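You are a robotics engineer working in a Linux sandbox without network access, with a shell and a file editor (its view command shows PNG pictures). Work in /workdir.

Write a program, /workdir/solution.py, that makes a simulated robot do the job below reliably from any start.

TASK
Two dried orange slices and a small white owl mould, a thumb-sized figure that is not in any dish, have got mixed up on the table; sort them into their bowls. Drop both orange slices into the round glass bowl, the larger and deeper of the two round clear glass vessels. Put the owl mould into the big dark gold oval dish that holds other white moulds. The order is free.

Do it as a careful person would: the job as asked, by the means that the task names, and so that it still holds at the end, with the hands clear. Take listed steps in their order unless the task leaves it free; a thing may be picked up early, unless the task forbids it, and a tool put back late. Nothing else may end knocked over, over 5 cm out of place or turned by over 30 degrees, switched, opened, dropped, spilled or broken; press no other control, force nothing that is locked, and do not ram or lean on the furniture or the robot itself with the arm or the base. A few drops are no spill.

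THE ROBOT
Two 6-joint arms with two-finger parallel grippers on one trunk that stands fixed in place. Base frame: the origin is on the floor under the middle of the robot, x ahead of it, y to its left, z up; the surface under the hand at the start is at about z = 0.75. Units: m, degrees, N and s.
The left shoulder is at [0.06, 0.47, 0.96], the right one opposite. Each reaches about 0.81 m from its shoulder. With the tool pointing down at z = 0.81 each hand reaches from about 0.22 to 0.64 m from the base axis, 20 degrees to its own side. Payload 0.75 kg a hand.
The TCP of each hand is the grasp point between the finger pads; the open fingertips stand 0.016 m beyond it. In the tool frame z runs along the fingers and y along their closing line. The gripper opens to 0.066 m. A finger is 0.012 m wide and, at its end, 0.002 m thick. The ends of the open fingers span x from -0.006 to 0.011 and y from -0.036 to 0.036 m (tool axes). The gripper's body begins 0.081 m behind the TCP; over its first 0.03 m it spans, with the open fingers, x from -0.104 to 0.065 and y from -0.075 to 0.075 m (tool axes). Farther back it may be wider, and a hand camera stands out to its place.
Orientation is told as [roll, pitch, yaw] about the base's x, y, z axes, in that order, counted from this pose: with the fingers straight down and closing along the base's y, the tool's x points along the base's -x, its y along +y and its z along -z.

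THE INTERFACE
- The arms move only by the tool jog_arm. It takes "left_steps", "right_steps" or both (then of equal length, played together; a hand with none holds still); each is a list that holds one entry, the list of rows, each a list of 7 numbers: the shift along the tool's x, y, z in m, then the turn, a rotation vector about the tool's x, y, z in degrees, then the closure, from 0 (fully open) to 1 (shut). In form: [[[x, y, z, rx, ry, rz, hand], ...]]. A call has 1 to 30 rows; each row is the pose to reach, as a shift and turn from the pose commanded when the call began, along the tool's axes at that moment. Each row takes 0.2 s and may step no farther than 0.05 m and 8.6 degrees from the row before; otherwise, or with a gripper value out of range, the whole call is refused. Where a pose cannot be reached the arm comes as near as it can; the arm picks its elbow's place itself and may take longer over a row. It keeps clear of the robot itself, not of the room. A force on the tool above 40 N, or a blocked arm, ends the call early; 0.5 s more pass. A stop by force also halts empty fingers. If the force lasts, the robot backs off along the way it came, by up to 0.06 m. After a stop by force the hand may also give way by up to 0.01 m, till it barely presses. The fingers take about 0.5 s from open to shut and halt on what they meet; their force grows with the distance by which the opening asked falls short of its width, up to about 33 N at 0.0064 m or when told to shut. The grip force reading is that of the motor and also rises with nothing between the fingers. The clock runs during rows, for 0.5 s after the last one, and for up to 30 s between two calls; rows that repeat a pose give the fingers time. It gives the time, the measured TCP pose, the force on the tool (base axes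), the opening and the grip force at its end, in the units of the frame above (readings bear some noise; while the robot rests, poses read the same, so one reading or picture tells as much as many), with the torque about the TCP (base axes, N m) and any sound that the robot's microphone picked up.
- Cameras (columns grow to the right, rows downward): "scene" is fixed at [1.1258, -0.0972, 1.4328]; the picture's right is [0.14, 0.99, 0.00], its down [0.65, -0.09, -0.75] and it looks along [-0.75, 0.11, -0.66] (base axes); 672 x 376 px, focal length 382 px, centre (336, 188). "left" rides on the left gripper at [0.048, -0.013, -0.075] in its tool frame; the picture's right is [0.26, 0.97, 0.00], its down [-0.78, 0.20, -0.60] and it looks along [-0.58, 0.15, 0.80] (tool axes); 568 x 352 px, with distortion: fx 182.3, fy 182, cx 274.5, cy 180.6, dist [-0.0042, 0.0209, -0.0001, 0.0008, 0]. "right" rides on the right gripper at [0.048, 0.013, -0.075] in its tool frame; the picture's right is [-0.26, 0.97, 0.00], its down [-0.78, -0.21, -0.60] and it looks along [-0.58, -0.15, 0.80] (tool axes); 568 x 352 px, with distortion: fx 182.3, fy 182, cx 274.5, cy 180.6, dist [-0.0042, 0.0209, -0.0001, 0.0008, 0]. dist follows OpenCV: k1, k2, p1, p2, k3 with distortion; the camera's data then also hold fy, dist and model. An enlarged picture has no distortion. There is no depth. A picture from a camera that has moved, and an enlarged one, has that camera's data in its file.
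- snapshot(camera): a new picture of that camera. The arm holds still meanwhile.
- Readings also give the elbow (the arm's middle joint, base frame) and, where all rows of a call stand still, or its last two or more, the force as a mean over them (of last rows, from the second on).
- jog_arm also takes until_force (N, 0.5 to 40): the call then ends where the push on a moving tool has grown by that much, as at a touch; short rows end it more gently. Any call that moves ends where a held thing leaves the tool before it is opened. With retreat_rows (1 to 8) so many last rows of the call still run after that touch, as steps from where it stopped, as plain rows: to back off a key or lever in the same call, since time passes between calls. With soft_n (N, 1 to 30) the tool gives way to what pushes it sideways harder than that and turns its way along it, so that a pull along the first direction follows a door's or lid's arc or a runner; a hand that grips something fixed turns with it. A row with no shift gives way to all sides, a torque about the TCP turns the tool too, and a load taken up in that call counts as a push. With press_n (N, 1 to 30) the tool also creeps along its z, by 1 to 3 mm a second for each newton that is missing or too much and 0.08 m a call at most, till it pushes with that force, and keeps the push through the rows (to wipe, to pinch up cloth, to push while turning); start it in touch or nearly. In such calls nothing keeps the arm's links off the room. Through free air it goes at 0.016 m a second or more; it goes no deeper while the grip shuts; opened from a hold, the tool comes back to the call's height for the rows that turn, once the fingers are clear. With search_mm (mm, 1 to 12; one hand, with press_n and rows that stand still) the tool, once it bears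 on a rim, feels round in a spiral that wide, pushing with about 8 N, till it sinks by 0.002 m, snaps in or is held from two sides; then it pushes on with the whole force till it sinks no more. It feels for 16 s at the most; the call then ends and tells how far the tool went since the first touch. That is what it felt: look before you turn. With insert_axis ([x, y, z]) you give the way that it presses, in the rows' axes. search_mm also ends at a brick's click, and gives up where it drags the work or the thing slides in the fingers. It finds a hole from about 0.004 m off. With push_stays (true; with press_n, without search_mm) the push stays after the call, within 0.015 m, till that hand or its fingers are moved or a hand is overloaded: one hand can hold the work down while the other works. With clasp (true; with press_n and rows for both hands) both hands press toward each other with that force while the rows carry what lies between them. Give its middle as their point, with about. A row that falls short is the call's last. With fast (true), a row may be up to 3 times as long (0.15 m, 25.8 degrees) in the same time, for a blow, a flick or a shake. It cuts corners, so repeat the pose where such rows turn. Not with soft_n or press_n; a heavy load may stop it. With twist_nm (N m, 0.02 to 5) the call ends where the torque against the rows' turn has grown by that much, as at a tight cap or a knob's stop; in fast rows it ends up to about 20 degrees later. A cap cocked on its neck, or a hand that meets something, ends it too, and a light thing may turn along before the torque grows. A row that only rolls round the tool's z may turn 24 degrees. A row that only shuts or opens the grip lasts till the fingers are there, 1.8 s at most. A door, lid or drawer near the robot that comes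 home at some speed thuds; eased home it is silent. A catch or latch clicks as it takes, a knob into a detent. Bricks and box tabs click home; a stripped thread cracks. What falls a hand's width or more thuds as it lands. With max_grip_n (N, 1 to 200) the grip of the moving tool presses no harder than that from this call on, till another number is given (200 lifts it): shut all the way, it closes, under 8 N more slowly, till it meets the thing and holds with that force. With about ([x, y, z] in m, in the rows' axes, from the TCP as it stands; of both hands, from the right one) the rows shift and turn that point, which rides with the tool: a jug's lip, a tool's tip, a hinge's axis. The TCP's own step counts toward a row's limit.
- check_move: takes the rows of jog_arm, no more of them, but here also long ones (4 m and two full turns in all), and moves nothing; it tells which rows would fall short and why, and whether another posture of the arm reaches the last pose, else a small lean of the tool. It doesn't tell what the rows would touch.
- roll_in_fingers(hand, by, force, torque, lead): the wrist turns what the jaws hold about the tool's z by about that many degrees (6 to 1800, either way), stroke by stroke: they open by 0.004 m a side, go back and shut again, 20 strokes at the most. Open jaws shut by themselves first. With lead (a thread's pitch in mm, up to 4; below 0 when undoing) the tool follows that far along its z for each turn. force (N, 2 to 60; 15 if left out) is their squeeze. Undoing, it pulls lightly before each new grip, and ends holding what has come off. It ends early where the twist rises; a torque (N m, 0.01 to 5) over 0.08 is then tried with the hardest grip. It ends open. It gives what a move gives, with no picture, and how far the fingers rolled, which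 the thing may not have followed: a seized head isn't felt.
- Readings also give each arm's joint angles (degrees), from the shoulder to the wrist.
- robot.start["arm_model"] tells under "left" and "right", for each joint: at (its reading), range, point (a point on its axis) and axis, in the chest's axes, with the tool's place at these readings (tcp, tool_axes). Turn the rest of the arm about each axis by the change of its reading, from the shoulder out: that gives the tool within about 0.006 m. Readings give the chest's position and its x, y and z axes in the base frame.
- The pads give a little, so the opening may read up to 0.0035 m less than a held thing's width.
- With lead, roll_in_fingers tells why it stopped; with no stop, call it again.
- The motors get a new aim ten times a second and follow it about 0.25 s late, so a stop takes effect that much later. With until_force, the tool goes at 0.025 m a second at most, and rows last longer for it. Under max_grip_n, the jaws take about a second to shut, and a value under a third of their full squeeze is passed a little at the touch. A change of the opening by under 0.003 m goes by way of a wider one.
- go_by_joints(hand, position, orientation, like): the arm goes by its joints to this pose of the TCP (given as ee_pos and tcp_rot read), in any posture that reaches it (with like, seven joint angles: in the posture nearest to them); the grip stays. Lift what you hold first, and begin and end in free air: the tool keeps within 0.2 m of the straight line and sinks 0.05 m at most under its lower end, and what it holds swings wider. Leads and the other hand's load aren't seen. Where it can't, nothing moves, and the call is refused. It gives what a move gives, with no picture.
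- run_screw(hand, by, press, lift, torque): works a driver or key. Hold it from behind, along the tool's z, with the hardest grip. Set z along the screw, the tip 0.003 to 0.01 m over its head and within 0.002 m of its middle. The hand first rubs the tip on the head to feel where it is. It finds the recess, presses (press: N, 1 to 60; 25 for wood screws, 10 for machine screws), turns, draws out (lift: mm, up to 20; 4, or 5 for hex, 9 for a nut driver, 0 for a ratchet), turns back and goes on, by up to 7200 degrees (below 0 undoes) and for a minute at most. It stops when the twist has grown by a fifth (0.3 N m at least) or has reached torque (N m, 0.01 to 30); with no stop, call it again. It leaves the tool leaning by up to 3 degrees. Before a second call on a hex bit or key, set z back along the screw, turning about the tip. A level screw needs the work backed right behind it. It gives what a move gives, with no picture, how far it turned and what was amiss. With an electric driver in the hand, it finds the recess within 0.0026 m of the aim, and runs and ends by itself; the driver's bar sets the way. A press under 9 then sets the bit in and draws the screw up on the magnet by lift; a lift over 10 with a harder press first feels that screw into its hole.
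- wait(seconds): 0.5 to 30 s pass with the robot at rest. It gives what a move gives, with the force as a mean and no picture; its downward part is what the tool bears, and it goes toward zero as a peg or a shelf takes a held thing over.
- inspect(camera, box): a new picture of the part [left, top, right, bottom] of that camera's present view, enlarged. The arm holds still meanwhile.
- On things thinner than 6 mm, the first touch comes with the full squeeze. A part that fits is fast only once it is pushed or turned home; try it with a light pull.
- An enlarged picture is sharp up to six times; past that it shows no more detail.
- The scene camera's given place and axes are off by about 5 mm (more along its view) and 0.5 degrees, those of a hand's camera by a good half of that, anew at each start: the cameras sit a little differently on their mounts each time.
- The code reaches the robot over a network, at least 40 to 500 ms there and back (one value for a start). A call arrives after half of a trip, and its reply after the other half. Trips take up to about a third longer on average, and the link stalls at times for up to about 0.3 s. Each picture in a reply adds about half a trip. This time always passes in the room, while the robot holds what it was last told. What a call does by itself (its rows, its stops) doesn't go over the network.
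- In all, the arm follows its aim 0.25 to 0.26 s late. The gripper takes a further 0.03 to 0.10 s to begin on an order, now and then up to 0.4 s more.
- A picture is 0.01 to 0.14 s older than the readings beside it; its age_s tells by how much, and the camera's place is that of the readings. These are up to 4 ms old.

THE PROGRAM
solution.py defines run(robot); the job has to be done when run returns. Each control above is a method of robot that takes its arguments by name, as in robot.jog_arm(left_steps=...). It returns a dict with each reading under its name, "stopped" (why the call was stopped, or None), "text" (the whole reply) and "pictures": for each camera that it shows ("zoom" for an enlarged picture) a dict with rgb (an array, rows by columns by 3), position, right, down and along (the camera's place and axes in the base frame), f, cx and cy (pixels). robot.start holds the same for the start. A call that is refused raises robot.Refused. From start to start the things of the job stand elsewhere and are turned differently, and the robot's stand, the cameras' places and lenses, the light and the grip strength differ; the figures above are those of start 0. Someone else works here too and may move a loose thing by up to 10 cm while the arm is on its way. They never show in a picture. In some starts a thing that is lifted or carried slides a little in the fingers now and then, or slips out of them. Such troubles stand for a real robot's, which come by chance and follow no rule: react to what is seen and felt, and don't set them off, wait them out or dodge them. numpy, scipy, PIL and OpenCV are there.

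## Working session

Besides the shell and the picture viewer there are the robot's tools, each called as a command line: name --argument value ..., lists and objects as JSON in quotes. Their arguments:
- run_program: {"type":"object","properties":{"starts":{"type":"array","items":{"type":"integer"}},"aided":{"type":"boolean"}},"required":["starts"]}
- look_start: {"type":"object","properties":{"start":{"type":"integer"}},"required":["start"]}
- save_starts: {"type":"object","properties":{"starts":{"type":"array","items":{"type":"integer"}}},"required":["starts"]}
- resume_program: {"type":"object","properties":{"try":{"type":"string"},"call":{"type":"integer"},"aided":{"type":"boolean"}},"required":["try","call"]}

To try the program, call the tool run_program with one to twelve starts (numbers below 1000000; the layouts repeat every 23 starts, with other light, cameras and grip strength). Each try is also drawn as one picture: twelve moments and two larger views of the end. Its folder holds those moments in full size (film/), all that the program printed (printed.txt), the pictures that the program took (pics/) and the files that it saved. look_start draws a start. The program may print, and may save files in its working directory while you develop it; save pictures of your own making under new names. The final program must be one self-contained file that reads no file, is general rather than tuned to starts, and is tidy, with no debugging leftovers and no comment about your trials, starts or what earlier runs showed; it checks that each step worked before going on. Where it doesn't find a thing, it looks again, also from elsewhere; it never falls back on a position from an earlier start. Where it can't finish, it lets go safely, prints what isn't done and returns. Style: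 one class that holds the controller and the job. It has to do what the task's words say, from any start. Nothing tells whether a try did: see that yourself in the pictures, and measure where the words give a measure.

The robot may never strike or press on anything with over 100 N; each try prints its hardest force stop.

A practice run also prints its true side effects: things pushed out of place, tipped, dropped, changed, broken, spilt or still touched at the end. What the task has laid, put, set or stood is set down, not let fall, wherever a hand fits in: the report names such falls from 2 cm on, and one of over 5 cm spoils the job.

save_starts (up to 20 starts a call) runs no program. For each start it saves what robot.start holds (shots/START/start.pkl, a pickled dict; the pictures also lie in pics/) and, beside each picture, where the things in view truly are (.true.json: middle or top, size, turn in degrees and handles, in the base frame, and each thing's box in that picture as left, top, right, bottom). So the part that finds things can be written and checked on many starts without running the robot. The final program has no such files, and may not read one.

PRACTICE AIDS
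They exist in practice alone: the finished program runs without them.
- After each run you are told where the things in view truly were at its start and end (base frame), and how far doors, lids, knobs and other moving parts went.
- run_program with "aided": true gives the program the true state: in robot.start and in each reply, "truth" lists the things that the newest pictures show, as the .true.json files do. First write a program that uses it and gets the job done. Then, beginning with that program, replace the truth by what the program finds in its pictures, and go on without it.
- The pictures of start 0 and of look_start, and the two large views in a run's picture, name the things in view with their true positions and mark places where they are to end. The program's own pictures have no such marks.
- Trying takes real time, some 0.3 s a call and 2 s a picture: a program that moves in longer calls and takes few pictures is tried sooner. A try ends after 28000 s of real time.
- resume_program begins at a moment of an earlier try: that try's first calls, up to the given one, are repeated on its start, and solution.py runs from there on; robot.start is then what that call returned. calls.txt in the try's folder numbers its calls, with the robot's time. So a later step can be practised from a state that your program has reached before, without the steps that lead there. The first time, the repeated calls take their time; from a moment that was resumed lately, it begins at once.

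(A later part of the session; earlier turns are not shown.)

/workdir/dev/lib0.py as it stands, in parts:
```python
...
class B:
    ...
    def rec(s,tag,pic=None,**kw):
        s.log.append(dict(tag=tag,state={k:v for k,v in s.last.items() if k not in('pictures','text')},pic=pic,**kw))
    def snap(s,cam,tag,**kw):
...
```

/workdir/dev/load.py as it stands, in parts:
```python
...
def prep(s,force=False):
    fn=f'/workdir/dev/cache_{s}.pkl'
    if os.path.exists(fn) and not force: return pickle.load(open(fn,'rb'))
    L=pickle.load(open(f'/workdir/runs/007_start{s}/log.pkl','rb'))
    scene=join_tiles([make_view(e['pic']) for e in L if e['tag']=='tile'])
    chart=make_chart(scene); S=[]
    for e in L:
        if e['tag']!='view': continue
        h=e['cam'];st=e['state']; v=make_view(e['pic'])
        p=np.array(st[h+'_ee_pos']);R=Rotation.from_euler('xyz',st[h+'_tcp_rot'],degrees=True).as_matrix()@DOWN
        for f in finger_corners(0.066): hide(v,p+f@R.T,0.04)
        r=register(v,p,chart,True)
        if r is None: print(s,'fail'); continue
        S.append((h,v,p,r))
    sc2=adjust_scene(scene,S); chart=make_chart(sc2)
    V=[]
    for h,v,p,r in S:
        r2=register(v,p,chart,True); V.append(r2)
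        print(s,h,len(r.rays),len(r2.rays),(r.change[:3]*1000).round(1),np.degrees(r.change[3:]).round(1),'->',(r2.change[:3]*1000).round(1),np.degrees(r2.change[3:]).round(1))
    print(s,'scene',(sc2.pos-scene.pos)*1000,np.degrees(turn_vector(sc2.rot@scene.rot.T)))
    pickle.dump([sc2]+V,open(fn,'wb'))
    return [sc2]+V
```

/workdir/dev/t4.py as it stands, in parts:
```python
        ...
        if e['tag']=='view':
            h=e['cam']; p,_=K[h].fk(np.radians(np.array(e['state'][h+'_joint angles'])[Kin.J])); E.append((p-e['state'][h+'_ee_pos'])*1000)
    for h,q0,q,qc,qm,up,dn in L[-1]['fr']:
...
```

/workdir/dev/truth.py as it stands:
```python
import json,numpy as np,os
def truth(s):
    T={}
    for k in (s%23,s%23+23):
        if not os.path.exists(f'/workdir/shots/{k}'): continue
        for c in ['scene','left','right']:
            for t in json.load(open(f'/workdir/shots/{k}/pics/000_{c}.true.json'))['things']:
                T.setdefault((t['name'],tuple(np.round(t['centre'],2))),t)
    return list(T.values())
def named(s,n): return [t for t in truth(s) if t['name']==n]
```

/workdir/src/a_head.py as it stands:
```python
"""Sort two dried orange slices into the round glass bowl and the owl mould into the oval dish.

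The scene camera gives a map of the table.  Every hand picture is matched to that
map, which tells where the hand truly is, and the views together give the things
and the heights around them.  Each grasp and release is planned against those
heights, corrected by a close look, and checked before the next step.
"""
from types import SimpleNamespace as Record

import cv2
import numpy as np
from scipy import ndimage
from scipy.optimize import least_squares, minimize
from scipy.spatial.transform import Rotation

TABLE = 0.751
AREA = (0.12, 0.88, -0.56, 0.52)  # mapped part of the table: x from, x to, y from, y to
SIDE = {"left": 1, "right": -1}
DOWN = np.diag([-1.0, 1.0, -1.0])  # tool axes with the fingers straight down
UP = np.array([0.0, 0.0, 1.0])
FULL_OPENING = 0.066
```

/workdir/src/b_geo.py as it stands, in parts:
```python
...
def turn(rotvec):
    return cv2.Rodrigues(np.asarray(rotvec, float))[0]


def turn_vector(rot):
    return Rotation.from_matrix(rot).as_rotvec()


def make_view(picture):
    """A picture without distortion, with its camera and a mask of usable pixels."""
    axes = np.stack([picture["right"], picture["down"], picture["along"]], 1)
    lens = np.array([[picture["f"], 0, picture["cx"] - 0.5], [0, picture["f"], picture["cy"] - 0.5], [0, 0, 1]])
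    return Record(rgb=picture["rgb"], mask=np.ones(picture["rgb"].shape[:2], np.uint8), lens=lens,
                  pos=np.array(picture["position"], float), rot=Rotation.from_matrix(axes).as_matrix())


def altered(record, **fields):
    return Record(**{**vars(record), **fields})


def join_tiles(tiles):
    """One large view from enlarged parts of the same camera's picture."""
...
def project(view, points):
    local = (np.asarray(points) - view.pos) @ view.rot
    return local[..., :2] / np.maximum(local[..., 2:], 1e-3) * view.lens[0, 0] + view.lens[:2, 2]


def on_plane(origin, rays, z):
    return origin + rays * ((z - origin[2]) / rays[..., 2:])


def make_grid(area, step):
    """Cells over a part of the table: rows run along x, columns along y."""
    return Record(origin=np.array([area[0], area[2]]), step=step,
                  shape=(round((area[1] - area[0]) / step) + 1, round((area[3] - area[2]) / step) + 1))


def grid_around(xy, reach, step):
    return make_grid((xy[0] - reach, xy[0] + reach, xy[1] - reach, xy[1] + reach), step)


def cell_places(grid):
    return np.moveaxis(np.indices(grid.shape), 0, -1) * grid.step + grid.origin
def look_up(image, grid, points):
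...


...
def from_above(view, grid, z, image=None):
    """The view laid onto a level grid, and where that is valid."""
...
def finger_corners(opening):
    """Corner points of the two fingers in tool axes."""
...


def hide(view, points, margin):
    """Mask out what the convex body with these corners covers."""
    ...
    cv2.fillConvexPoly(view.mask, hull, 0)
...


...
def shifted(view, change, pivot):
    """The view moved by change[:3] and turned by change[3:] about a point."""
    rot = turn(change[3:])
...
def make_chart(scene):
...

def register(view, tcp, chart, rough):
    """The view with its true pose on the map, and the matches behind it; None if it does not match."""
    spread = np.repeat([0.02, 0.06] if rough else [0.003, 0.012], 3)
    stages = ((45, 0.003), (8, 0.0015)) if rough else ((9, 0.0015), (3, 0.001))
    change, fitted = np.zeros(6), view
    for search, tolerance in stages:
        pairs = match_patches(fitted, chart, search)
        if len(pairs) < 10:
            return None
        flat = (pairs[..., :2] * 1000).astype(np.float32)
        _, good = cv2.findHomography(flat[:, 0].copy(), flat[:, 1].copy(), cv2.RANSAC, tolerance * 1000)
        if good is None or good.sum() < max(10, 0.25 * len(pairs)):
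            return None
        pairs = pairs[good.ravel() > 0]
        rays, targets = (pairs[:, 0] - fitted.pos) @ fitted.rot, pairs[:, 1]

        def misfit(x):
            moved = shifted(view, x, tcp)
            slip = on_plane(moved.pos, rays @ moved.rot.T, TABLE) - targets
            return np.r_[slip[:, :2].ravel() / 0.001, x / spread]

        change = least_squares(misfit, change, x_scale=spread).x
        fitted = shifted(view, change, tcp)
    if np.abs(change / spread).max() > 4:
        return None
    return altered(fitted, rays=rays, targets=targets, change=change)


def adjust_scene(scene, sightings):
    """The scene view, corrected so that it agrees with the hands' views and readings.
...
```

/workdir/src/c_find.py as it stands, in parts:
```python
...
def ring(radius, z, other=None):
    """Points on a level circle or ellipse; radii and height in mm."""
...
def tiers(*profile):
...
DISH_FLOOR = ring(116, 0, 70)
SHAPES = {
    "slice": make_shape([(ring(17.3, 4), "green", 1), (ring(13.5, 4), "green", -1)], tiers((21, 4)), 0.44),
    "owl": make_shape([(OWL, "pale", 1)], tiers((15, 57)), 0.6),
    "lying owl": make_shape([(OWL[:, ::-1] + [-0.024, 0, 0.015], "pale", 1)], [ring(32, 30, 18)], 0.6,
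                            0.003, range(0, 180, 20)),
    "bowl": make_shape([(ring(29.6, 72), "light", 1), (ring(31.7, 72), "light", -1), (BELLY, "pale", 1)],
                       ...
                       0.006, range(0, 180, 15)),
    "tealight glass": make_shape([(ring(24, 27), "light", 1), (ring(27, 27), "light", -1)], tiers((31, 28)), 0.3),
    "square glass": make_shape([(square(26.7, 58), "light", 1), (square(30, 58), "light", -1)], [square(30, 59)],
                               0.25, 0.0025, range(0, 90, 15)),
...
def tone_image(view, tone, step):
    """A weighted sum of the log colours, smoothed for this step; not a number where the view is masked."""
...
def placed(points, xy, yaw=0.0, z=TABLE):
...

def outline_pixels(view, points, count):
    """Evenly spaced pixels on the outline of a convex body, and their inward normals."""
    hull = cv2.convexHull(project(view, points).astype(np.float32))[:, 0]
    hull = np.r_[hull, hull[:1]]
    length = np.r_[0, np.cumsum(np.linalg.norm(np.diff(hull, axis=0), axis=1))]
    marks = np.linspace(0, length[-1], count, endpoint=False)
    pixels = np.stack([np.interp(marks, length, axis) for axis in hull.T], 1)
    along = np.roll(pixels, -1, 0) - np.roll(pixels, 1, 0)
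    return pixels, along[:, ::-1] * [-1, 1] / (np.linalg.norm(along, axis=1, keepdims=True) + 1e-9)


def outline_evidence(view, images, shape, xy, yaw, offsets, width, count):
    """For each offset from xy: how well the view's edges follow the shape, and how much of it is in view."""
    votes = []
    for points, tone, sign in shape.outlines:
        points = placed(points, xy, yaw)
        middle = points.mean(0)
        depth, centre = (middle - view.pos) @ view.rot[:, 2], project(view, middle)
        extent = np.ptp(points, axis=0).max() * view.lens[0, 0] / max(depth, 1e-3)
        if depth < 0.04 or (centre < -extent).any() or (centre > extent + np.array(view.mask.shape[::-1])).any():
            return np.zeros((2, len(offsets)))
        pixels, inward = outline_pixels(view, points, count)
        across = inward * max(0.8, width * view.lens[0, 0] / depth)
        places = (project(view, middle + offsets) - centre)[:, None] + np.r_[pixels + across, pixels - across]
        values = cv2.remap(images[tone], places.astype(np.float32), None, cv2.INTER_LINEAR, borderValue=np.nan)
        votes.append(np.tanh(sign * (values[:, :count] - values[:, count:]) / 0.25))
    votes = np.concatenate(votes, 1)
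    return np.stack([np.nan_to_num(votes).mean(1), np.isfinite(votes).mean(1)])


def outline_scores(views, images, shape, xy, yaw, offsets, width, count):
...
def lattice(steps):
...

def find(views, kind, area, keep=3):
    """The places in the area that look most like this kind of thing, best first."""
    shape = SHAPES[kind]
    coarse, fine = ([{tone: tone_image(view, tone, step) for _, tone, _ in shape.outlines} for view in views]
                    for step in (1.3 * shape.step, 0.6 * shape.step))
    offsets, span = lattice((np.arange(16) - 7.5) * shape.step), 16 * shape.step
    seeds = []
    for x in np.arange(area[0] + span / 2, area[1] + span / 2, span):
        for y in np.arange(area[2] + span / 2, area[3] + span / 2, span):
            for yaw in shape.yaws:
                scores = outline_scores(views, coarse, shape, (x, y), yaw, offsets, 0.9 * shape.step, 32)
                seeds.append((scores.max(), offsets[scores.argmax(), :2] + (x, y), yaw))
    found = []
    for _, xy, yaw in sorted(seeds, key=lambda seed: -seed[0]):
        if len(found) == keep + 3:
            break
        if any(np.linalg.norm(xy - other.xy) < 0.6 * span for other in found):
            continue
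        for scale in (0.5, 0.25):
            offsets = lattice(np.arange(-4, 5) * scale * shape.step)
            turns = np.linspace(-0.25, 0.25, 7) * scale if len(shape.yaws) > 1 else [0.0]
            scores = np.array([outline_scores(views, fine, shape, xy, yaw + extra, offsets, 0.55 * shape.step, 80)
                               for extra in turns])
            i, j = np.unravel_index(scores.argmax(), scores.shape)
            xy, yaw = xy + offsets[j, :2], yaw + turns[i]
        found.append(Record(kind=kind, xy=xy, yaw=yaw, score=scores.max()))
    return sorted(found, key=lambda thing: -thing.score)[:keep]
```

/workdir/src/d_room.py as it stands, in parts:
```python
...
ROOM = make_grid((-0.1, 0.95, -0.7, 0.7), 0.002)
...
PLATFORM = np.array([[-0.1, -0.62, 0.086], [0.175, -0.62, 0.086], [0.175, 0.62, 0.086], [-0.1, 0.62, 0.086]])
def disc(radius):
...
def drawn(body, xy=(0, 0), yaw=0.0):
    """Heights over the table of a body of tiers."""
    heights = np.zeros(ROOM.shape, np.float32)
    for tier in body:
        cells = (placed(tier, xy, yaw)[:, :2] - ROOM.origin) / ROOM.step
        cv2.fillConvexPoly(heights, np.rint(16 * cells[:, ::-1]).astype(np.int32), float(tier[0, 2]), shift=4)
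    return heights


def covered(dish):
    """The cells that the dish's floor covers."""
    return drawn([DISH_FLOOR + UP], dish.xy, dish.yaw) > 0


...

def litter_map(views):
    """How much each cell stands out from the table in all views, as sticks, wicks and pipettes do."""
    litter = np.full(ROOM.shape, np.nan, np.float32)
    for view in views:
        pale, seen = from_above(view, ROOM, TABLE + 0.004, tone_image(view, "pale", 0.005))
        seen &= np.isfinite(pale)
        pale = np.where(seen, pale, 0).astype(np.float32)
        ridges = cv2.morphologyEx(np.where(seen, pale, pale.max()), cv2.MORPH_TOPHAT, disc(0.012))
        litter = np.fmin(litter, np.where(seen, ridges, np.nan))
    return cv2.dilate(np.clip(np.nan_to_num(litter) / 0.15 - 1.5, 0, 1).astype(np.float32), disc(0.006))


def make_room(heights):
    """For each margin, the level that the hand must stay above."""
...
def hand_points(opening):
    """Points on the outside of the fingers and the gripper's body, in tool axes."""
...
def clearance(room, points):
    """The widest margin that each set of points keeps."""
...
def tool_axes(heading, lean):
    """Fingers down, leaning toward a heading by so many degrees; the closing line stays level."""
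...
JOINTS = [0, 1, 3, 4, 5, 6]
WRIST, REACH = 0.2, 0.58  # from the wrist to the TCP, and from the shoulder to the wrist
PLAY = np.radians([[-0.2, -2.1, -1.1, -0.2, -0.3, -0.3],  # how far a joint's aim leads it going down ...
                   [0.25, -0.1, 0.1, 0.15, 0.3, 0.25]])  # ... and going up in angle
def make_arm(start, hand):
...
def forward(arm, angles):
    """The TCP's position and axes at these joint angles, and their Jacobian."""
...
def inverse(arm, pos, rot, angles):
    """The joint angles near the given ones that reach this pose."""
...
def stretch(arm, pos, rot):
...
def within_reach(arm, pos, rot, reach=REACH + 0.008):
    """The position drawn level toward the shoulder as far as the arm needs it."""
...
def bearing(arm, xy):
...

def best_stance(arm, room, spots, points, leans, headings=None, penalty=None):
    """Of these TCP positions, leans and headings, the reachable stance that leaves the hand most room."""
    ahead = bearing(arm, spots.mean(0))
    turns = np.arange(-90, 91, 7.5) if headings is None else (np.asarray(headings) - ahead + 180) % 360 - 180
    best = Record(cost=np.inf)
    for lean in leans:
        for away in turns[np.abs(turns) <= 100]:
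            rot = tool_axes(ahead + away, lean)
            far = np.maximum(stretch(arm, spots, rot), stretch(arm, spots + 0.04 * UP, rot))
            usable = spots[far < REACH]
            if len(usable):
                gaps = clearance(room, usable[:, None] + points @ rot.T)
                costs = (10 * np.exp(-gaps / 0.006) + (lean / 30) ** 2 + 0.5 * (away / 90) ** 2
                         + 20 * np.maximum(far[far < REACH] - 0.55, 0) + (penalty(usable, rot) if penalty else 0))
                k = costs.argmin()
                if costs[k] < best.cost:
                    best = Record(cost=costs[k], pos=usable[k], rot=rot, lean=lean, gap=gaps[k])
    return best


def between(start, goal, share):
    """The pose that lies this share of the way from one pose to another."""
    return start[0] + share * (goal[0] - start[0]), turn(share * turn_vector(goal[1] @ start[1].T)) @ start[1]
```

View /workdir/dev/a.png

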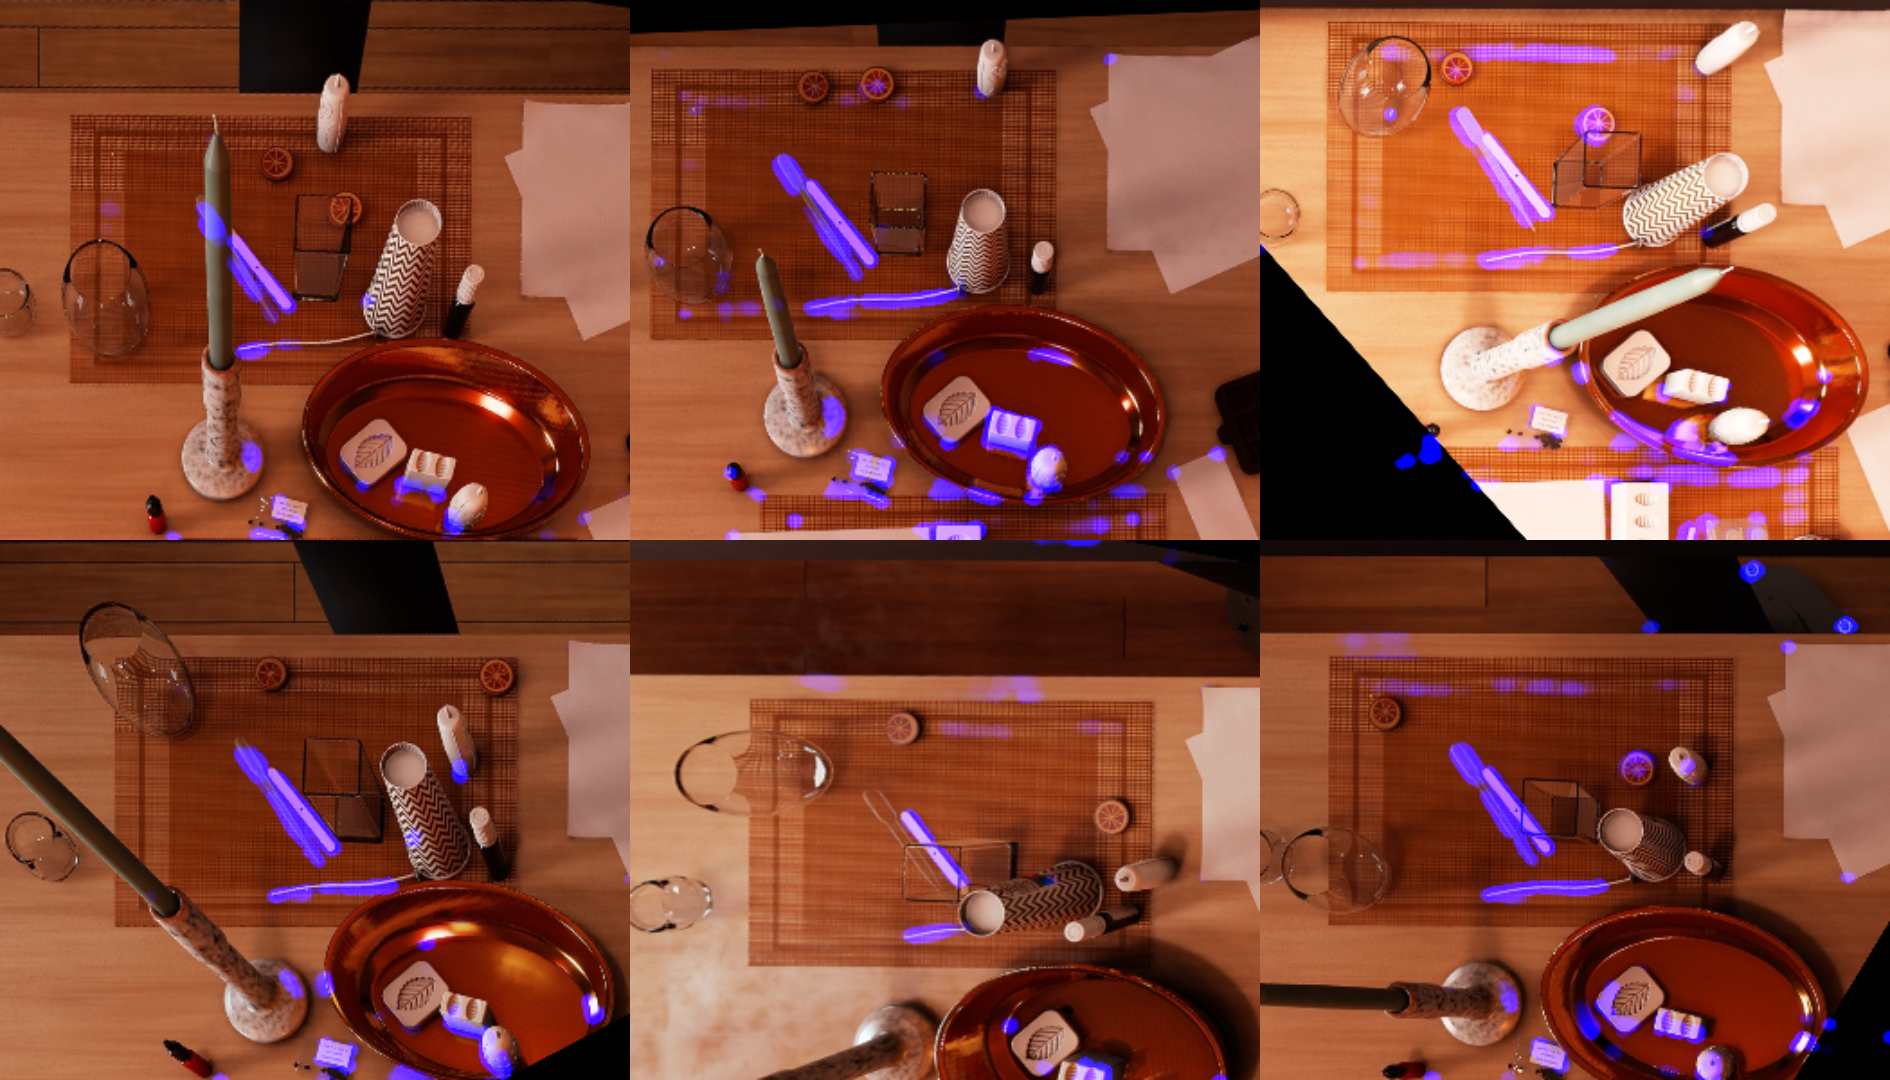

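```bash
cd /workdir && python3 - <<'E'
p='/workdir/src/c_find.py'; s=open(p).read()
s=s.replace('''    seeds = []
    for x in np.arange(area[0] + span / 2, area[1] + span / 2, span):
        for y in np.arange(area[2] + span / 2, area[3] + span / 2, span):
            for yaw in shape.yaws:
                scores = outline_scores(views, coarse, shape, (x, y), yaw, offsets, 0.9 * shape.step, 32)
                seeds.append((scores.max(), offsets[scores.argmax(), :2] + (x, y), yaw))
''','''    seeds = []
    for xy in product(spaced(*area[:2], span), spaced(*area[2:], span)):
        near = [k for k, view in enumerate(views) if in_view(view, placed(shape.outlines[0][0], xy), span / 2)]
        for yaw in shape.yaws if near else ():
            scores = outline_scores([views[k] for k in near], [coarse[k] for k in near], shape, xy, yaw, offsets,
                                    0.9 * shape.step, 32)
            seeds.append((scores.max(), offsets[scores.argmax(), :2] + xy, yaw))
''')
s=s.replace('''        middle = points.mean(0)
        depth, centre = (middle - view.pos) @ view.rot[:, 2], project(view, middle)
        extent = np.ptp(points, axis=0).max() * view.lens[0, 0] / max(depth, 1e-3)
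        if depth < 0.04 or (centre < -extent).any() or (centre > extent + np.array(view.mask.shape[::-1])).any():
            return np.zeros((2, len(offsets)))
''','''        middle = points.mean(0)
        depth, centre = (middle - view.pos) @ view.rot[:, 2], project(view, middle)
        if depth < 0.03:
            return np.zeros((2, len(offsets)))
''')
s=s.replace('''def outline_pixels(''','''def in_view(view, points, margin):
    depth = ((points - view.pos) @ view.rot[:, 2]).min()
    pixels, border = project(view, points), margin * view.lens[0, 0] / max(depth, 0.03)
    return depth > 0.01 and (pixels.max(0) > -border).all() and (pixels.min(0) - border < view.mask.shape[::-1]).all()


def outline_pixels(''')
s=s.replace('''def find(views''','''def spaced(low, high, span):
    count = int(np.ceil((high - low) / span))
    return (low + high) / 2 + (np.arange(count) - (count - 1) / 2) * span


def around(xy, reach):
    return xy[0] - reach, xy[0] + reach, xy[1] - reach, xy[1] + reach


def find(views''')
s=s.replace("found.append(Record(kind=kind, xy=xy, yaw=yaw, score=scores.max()))","found.append(Record(kind=kind, xy=xy, yaw=yaw, score=scores.max(), body=shape.body))")
s=s.replace('''    return sorted(found, key=lambda thing: -thing.score)[:keep]
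''','''    return distinct(found, 0.015)[:keep]


def distance(thing, other):
    return np.linalg.norm(thing.xy - other.xy)


def distinct(things, gap):
    """The things, best first, without those that lie close to a better one."""
    kept = []
    for thing in sorted(things, key=lambda thing: -thing.score):
        if all(distance(thing, other) > gap for other in kept):
            kept.append(thing)
    return kept


def is_sure(thing):
    return thing.score >= SHAPES[thing.kind].sure
''')
s=s.replace("np.linalg.norm(xy - other.xy) < 0.6 * span","np.linalg.norm(xy - other.xy) < 0.4 * span")
s=s.replace('''tiers((15, 57)), 0.6),''','''tiers((15, 57)), 0.55),''').replace("[ring(32, 30, 18)], 0.6,","[ring(32, 30, 18)], 0.55,")
open(p,'w').write(s)

p='/workdir/src/b_geo.py'; s=open(p).read()
s=s.replace('''def register(view, tcp, chart, rough):
    """The view with its true pose on the map, and the matches behind it; None if it does not match."""
    spread = np.repeat([0.02, 0.06] if rough else [0.003, 0.012], 3)
    stages = ((45, 0.003), (8, 0.0015)) if rough else ((9, 0.0015), (3, 0.001))
''','''def register(view, tcp, chart, doubt):
    """The view with its true pose on the map, and the matches behind it; None if it does not match.

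    The doubt is how far off the view may be expected to show the table."""
    spread = np.repeat([1.3 * doubt, 4 * doubt], 3)
    stages = (round(3000 * doubt), 0.0012 + doubt / 8), (round(2 + 400 * doubt), 0.001 + doubt / 30)
''')
s=s.replace('''def grid_around(xy, reach, step):
    return make_grid((xy[0] - reach, xy[0] + reach, xy[1] - reach, xy[1] + reach), step)


''','')
open(p,'w').write(s)

p='/workdir/src/a_head.py'; s=open(p).read()
s=s.replace("from types import","from itertools import product\nfrom types import").replace("from scipy import ndimage\n","").replace("least_squares, minimize","least_squares")
open(p,'w').write(s)

p='/workdir/src/d_room.py'; s=open(p).read()
s=s.replace("cv2.fillConvexPoly(heights, np.rint(16 * cells[:, ::-1]).astype(np.int32), float(tier[0, 2]), shift=4)","cv2.fillPoly(heights, [np.rint(16 * cells[:, ::-1]).astype(np.int32)], float(tier[0, 2]), shift=4)")
a=s.index('def covered'); b=s.index('def litter_map')
s=s[:a]+'''def lies_in(xy, outline, thing):
    return cv2.pointPolygonTest(np.float32(placed(outline, thing.xy, thing.yaw)[:, :2]), tuple(map(float, xy)), 0) > 0


def mould_tiers(view, dish):
    """Whatever looks pale on the dish's floor, taken to be as tall as a mould, in the dish's own frame."""
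    pale, seen = from_above(view, ROOM, TABLE + 0.003, tone_image(view, "pale", 0.003))
    floor, seen = drawn([DISH_FLOOR + UP], dish.xy, dish.yaw) > 0, seen & np.isfinite(pale)
    bare = np.percentile(pale[floor & seen], 25) if (floor & seen).any() else 0
    taken = cv2.morphologyEx((floor & (~seen | (pale > bare + 0.8))).astype(np.uint8), cv2.MORPH_OPEN, disc(0.004))
    outlines = [cells[:, 0, ::-1] * ROOM.step + ROOM.origin - dish.xy
                for cells in cv2.findContours(taken, cv2.RETR_EXTERNAL, cv2.CHAIN_APPROX_SIMPLE)[0]]
    return [np.c_[outline, np.full(len(outline), 0.045)] @ turn(dish.yaw * UP) for outline in outlines]


'''+s[b:]
open(p,'w').write(s)
E
sed -i 's/chart,True/chart,0.015/g' dev/load.py
cat >> dev/load.py <<'E'
def grid_around(xy,reach,step): return make_grid(around(xy,reach),step)
E
cat > src/e_job.py <<'E'


# ---------------------------------------------------------------- the controller and the job

WORK = (0.17, 0.80, -0.45, 0.45)  # where things are looked for
OBSTACLES = ("candle", "cup", "bottle", "square glass", "tealight glass")
OWLS = ("owl", "lying owl")
LEANS = (-10, 0, 6, 12, 18, 24, 30, 35)
FAR_BOX, NEAR_BOX = (132, 0, 416, 176), (62, 0, 488, 264)  # parts of a hand's picture
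GRASPS = {  # opening before the grasp, range of the held width, squeeze
    "slice": Record(opening=0.056, widths=(0.030, 0.044), force=12),
    "owl": Record(opening=0.054, widths=(0.022, 0.036), force=15),
    "lying owl": Record(opening=0.054, widths=(0.022, 0.036), force=15),
}
RIM, DISH_DEPTH = 0.072, 0.003


class Setback(Exception):
    """A step did not work; the things have to be looked at anew."""


class Sorter:
    """Controls both arms and does the job.  Poses are (position, axes) on the map."""

    def __init__(self, robot):
        self.robot, self.state = robot, robot.start
        self.arms = {hand: make_arm(robot.start, hand) for hand in SIDE}
        self.scene = self.chart = self.litter = self.room = None
        self.known, self.loose = {}, []
        self.slices_dropped, self.owl_set_down = 0, False

    # ------------------------------------------------------------ readings

    def joints(self, hand):
        return np.radians(self.state[hand + "_joint angles"])[JOINTS]

    def opening(self, hand):
        return self.state[hand + "_gripper_width"]

    def read_pose(self, hand):
        rot = Rotation.from_euler("xyz", self.state[hand + "_tcp_rot"], degrees=True).as_matrix()
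        return np.array(self.state[hand + "_ee_pos"]), rot @ DOWN

    def pose(self, hand):
        (pos, rot), error = self.read_pose(hand), self.arms[hand].error
        return pos + error[:3], turn(error[3:]) @ rot

    # ------------------------------------------------------------ moving

    def send(self, hand, aims, **options):
        """Command these joint angles one after the other, as rows of tool steps."""
        arm, steps = self.arms[hand], []
        for before, aim in zip([arm.aim] + aims, aims):
            (pos, rot, _), (next_pos, next_rot, _) = forward(arm, before), forward(arm, aim)
            size = max(np.linalg.norm(next_pos - pos) / 0.04, np.linalg.norm(turn_vector(rot.T @ next_rot)) / 0.11)
            steps += list(np.linspace(before, aim, int(size) + 2)[1:])
        for first in range(0, len(steps), 22):
            pos, rot, _ = forward(arm, arm.aim)
            rows = []
            for arm.aim in steps[first:first + 22]:
                next_pos, next_rot, _ = forward(arm, arm.aim)
                rows.append(np.r_[(next_pos - pos) @ rot, np.degrees(turn_vector(rot.T @ next_rot)), arm.closure].tolist())
            self.state = self.robot.jog_arm(**{hand + "_steps": [rows]}, **options)
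            if self.state["stopped"]:
                arm.aim = self.joints(hand) + PLAY.mean(0)
                raise Setback(f"the {hand} arm was stopped: {self.state['stopped']}")

    def glide(self, hand, poses, pace=0.03, learn=True):
        """Go through these poses in straight lines, leading each joint by its play."""
        arm = self.arms[hand]
        angles = passed = self.joints(hand)
        here, aim, aims = forward(arm, angles)[:2], arm.aim, []
        moved, rising = np.zeros(6, bool), np.zeros(6, int)
        for pos, rot in poses:
            rot = turn(-arm.error[3:]) @ rot
            goal = within_reach(arm, pos - arm.error[:3], rot), rot
            size = max(np.linalg.norm(goal[0] - here[0]), np.linalg.norm(turn_vector(rot @ here[1].T)) / 4)
            for share in np.linspace(0, 1, int(1.4 * size / pace) + 2)[1:]:
                angles = inverse(arm, *between(here, goal, share * share * (3 - 2 * share)), angles)
                moves = np.abs(angles - passed) > 0.001
                moved, rising = moved | moves, np.where(moves, angles > passed, rising)
                aim, passed = np.where(moves, (angles + arm.lead[rising, range(6)], angles), (aim, passed))
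                aims.append(aim)
            here = goal
        self.send(hand, aims + [aim] * 2)
        if learn:
            lead = np.clip(aim - self.joints(hand), *(PLAY[rising, range(6)] + [[-0.025], [0.025]]))
            arm.lead[rising[moved], moved.nonzero()[0]] = lead[moved]

    def settle(self, hand, pos, rot, tolerance=0.002):
        """Go straight to a pose and correct what the hand then lacks sideways."""
        for _ in range(4):
            self.glide(hand, [(pos, rot)], pace=0.015)
            miss = self.pose(hand)[0] - pos
            if np.hypot(*miss[:2]) < tolerance and abs(miss[2]) < 2 * tolerance:
                return
        if np.linalg.norm(miss) > 4 * tolerance:
            raise Setback(f"the {hand} hand does not get to its place")

    def touch_down(self, hand, pos, rot, above):
        """From this far above a pose, sink until the hand stays behind its aim; give the level reached."""
        self.settle(hand, pos + above * UP, rot)
        for level in np.arange(self.pose(hand)[0][2] - 0.003, pos[2] - 0.022, -0.0025):
            self.glide(hand, [(np.append(pos[:2], level), rot)], learn=False)
            reached = self.pose(hand)[0][2]
            if reached - level > 0.004:
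                self.glide(hand, [(np.append(pos[:2], reached - 0.0015), rot)], learn=False)
                return reached
        raise Setback("nothing was felt under the hand")

    def travel(self, hand, pos, rot):
        """Rise, cross over and come down, on the way that is lowest and passes over the fewest things."""
        arm, start, goal = self.arms[hand], self.pose(hand), (pos, rot)
        points = np.concatenate([hand_points(self.opening(hand))] + ([arm.load.points] if arm.load else []))
        middle, half_turned = between(start, goal, 0.5)
        outward = (middle - arm.shoulder) * [1, 1, 0]
        if half_turned[:, 0] @ outward > 0.5 * np.linalg.norm(outward):
            half_turned = turn(np.pi * UP) @ half_turned
        ways = []
        for detour in (0, 0.12, -0.12, 0.25, -0.25, 0.4, -0.4):
            via = middle + detour * np.cross(UP, pos - start[0]), half_turned
            if detour and (via[0][0] < min(start[0][0], pos[0]) or stretch(arm, *via) > REACH):
                continue
            way = [between(*ends, share) for ends in ((start, via), (via, goal)) for share in np.linspace(0, 1, 12)]
            hull = np.array([place + points @ axes.T for place, axes in way])
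            lifts = (np.maximum(look_up(self.room[..., -1], ROOM, hull), TABLE + 0.02) - hull[..., 2]).max(1)
            level = max([place[2] + lift for (place, _), lift in zip(way, lifts) if lift > 0], default=TABLE)
            over = np.mean([look_up(self.room[..., -1], ROOM, place) > 0 for place, _ in way]) if arm.load else 0
            ways.append((level + 0.03 * abs(detour) + 0.15 * over, level, via))
        _, level, via = min(ways, key=lambda way: way[0])
        poses = [(np.append(place[:2], max(place[2], level)), axes) for place, axes in (start, via, goal)]
        self.glide(hand, poses + [goal], pace=0.025 if arm.load else 0.04)

    def grip(self, hand, opening, force=200):
        arm = self.arms[hand]
        arm.closure = 1 - opening / FULL_OPENING
        self.send(hand, [arm.aim] * 3, max_grip_n=force)

    def tuck(self, hand, aside=False):
        """Put the hand where it is out of the cameras' way, or out of the other hand's."""
        arm, side = self.arms[hand], SIDE[hand]
        pos, rot = (((0.27, 0.52 * side, 1.08), tool_axes(0, 0)) if aside
                    else ((0.14, 0.25 * side, 1.06), tool_axes(-60 * side, 0)))
        if arm.aim is not None:
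            if np.linalg.norm(self.read_pose(hand)[0] - pos) < 0.04:
                return
            self.travel(hand, np.array(pos), rot)
        angles = Rotation.from_matrix(rot @ DOWN).as_euler("xyz", degrees=True)
        self.state = self.robot.go_by_joints(hand=hand, position=list(pos), orientation=angles.tolist())
        arm.aim, arm.lead = inverse(arm, np.array(pos), rot, self.joints(hand)), PLAY.copy()

    # ------------------------------------------------------------ looking

    def picture(self, camera, box):
        return make_view(self.robot.inspect(camera=camera, box=[int(edge) for edge in box])["pictures"]["zoom"])

    def look_scene(self, area, zoom):
        """The scene camera's view of an area, joined from enlarged parts."""
        whole = make_view(self.robot.start["pictures"]["scene"])
        size = np.array(whole.mask.shape[::-1])
        pixels = np.clip(project(whole, [[x, y, z] for x in area[:2] for y in area[2:] for z in (TABLE, TABLE + 0.04)]),
                         0, size)
        part = size / zoom
        low = np.minimum(pixels.min(0), size - part)
        high = np.maximum(pixels.max(0) - part, low)
        corners = product(*(np.linspace(a, b, int(np.ceil((b - a) / step)) + 1) for a, b, step in zip(low, high, part - 2)))
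        view = join_tiles([self.picture("scene", [*corner, *(corner + part)]) for corner in corners])
        return altered(view, pos=self.scene.pos, rot=self.scene.rot) if self.scene else view

    def hand_picture(self, hand, box):
        """The hand's view as the readings place it, without the fingers and what they hold."""
        view, (pos, rot), load = self.picture(hand, box), self.read_pose(hand), self.arms[hand].load
        for part in finger_corners(self.opening(hand)) + ([load.points] if load else []):
            hide(view, pos + part @ rot.T, 0.04)
        return view

    def place_view(self, hand, view, tcp, doubt):
        """Match a hand's view to the map, and take from that how far the hand is from its readings."""
        arm = self.arms[hand]
        guess = shifted(view, arm.error, tcp)
        for wider in sorted({doubt, 0.015}):
            fitted = register(guess, tcp + arm.error[:3], self.chart, wider)
            if fitted:
                arm.error = np.r_[arm.error[:3] + fitted.change[:3], turn_vector(fitted.rot @ view.rot.T)]
                return fitted
        return guess

    def look(self, hand, doubt):
        return self.place_view(hand, self.hand_picture(hand, NEAR_BOX), self.read_pose(hand)[0], doubt)

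    def look_around(self, middle):
        """Pictures from above by both hands, each as (hand, view as read, TCP as read)."""
        pictures = []
        for hand, side in SIDE.items():
            for ahead, aside, heading in ((0.18, 0.16, -25), (0.03, -0.04, -35), (0.0, 0.17, -15)):
                for lean in range(5, 45, 5):
                    rot = tool_axes(heading * side, lean)
                    sight, camera = rot @ [-0.19, 0, 0.98], rot @ [0.048, -0.013 * side, -0.075]
                    pos = on_plane(np.array([middle + ahead, aside * side, TABLE]), sight, 1.05 + camera[2]) - camera
                    if stretch(self.arms[hand], pos, rot) < 0.565:
                        break
                self.travel(hand, pos, rot)
                pictures.append((hand, self.hand_picture(hand, FAR_BOX), self.read_pose(hand)[0]))
            self.tuck(hand)
        return pictures

    def draw_room(self, without=None):
        things = [thing for thing in [*self.known.values(), *self.loose] if thing is not without]
        self.room = make_room(np.max([drawn([PLATFORM])] + [drawn(t.body, t.xy, t.yaw) for t in things], 0))

    def is_loose(self, thing):
        """Whether this is a clear sighting of a thing that stands free, outside the vessels."""
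        return is_sure(thing) and not any(lies_in(thing.xy, other.body[0] * 0.85, other) for other in self.known.values())

    def find_vessel(self, views, kind):
        """The bowl or the dish: near where it was, else anywhere, else in the hands' views one by one."""
        searches = [(views[0], around(self.known[kind].xy, 0.02))] if kind in self.known else []
        for view, area in searches + [(view, WORK) for view in views]:
            for thing in filter(is_sure, find([view], kind, area, 1)):
                if kind == "dish":
                    thing.body = thing.body + mould_tiers(views[0], thing)
                self.known[kind] = thing
                return
        self.known.pop(kind, None)

    def find_loose(self, views):
        slices = [thing for thing in find(views, "slice", WORK, 4) if self.is_loose(thing)]
        for kind in OWLS:
            owls = [thing for thing in find(views, kind, WORK, 4) if self.is_loose(thing)]
            if owls or self.owl_set_down:
                break
        self.loose = owls[:1] + slices[:2]

    def take_stock(self, thorough):
        """Find the things of the job with the scene camera; if thorough, everything, with the hands' too."""
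        for hand in SIDE:
            self.tuck(hand)
        views = [self.look_scene(WORK, 3)]
        if thorough:
            views = self.survey(views[0])
        for kind in ("dish", "bowl"):
            self.find_vessel(views, kind)
        self.find_loose(views)
        self.draw_room()

    def survey(self, scene):
        """Add the hands' views to the scene camera's, correct the map by them, and find the obstacles."""
        self.known["candle"] = find([scene], "candle", WORK, 1)[0]
        self.draw_room()
        slices = [thing.xy[0] for thing in find([scene], "slice", WORK, 2) if is_sure(thing)]
        pictures = self.look_around(np.clip(np.mean(slices), 0.27, 0.42) if slices else 0.35)
        if self.scene is None:
            chart = make_chart(scene)
            sightings = [(hand, view, tcp, register(view, tcp, chart, 0.015)) for hand, view, tcp in pictures]
            self.scene = scene = adjust_scene(scene, [sighting for sighting in sightings if sighting[3]])
            self.chart = make_chart(scene)
        views = [scene] + [self.place_view(*picture, 0.015) for picture in pictures]
        for kind in OBSTACLES:
            self.known[kind] = find(views if kind != "candle" else views[:1], kind, (0.17, 0.77, *WORK[2:]), 1)[0]
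        self.known = {kind: thing for kind, thing in self.known.items() if is_sure(thing) or kind == "candle"}
        self.litter = litter_map(views)
        return views

    def spot(self, hand, thing, reach, doubt):
        """Look with the hand for a thing, up to this far from where it was; give how far off it is."""
        view = self.look(hand, doubt)
        for area in (around(thing.xy, 0.012), around(thing.xy, reach)):
            found = [match for kind in (OWLS if thing.kind in OWLS else [thing.kind]) for match in find([view], kind, area)]
            found = [match for match in distinct(found, 0.03) if (is_sure if thing.kind == "bowl" else self.is_loose)(match)]
            if found:
                match = min(found, key=lambda match: distance(match, thing))
                shift = distance(match, thing) + (match.kind != thing.kind)
                vars(thing).update(vars(match))
                return shift
        raise Setback(f"the {thing.kind} is no longer where it was")

    # ------------------------------------------------------------ planning

    @staticmethod
    def grasp_places(kind, places, rot, floor=TABLE):
        """Where the TCP is when it holds a thing that rests at one of these places."""
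        places = np.c_[np.reshape(places, (-1, 2)), np.full(np.size(places) // 2, floor)]
        if kind != "slice":
            return places + (0.027 if kind == "owl" else 0.021) * UP
        return places - rot @ [0.006 * rot[2, 0] * -1, 0, 0.016] * [1, 1, 0] + (0.006 * abs(rot[2, 0]) - 0.016 * rot[2, 2]) * UP

    def stance_at(self, hand, thing, places, leans, floor=TABLE, headings=None):
        """The best stance for taking this thing from one of these places, or for leaving it there."""
        points, tips = hand_points(GRASPS[thing.kind].opening), np.array([[0, -0.03, 0.016], [0, 0.03, 0.016]])

        def littered(spots, rot):
            return look_up(self.litter, ROOM, spots[:, None] + tips @ rot.T).sum(1) * (floor == TABLE)

        return best_stance(self.arms[hand], self.room, lambda rot: self.grasp_places(thing.kind, places, rot, floor),
                           points, leans, headings, littered)

    def plan_drop(self, hand):
        rim = self.known["bowl"].xy
        return best_stance(self.arms[hand], self.room, lambda rot: self.grasp_places("slice", rim, rot, TABLE + RIM + 0.004),
                           hand_points(0.046)[72:], LEANS[1:])

    def free_places(self, places, count):
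        """Those of the places that have the most room around them."""
        gaps = cv2.distanceTransform((self.room[..., 2] == 0).astype(np.uint8), cv2.DIST_L2, 5) * ROOM.step
        gaps = np.minimum(look_up(gaps, ROOM, places), 0.05)
        best = np.argsort(-gaps)[:count]
        return places[best[gaps[best] > 0.022]]

    def plan_dish(self, hand, thing, lean):
        dish = self.known["dish"]
        places = [xy for xy in lattice(np.arange(-0.1, 0.11, 0.008))[:, :2] + dish.xy if lies_in(xy, DISH_FLOOR, dish)]
        return self.stance_at(hand, thing, self.free_places(np.array(places), 24), [lean], TABLE + DISH_DEPTH)

    def plan_relay(self, hand, thing, lean):
        """A clear place on the table, toward the thing's vessel, that the other hand reaches with ease."""
        other = next(arm for name, arm in self.arms.items() if name != hand)
        toward = self.known["bowl" if thing.kind == "slice" else "dish"].xy - thing.xy
        places = np.array([thing.xy + share * toward + [ahead, 0] for share in np.linspace(0.1, 0.9, 17)
                           for ahead in np.linspace(0, 0.1, 6)])
        litter = cv2.dilate(self.litter, disc(0.025))
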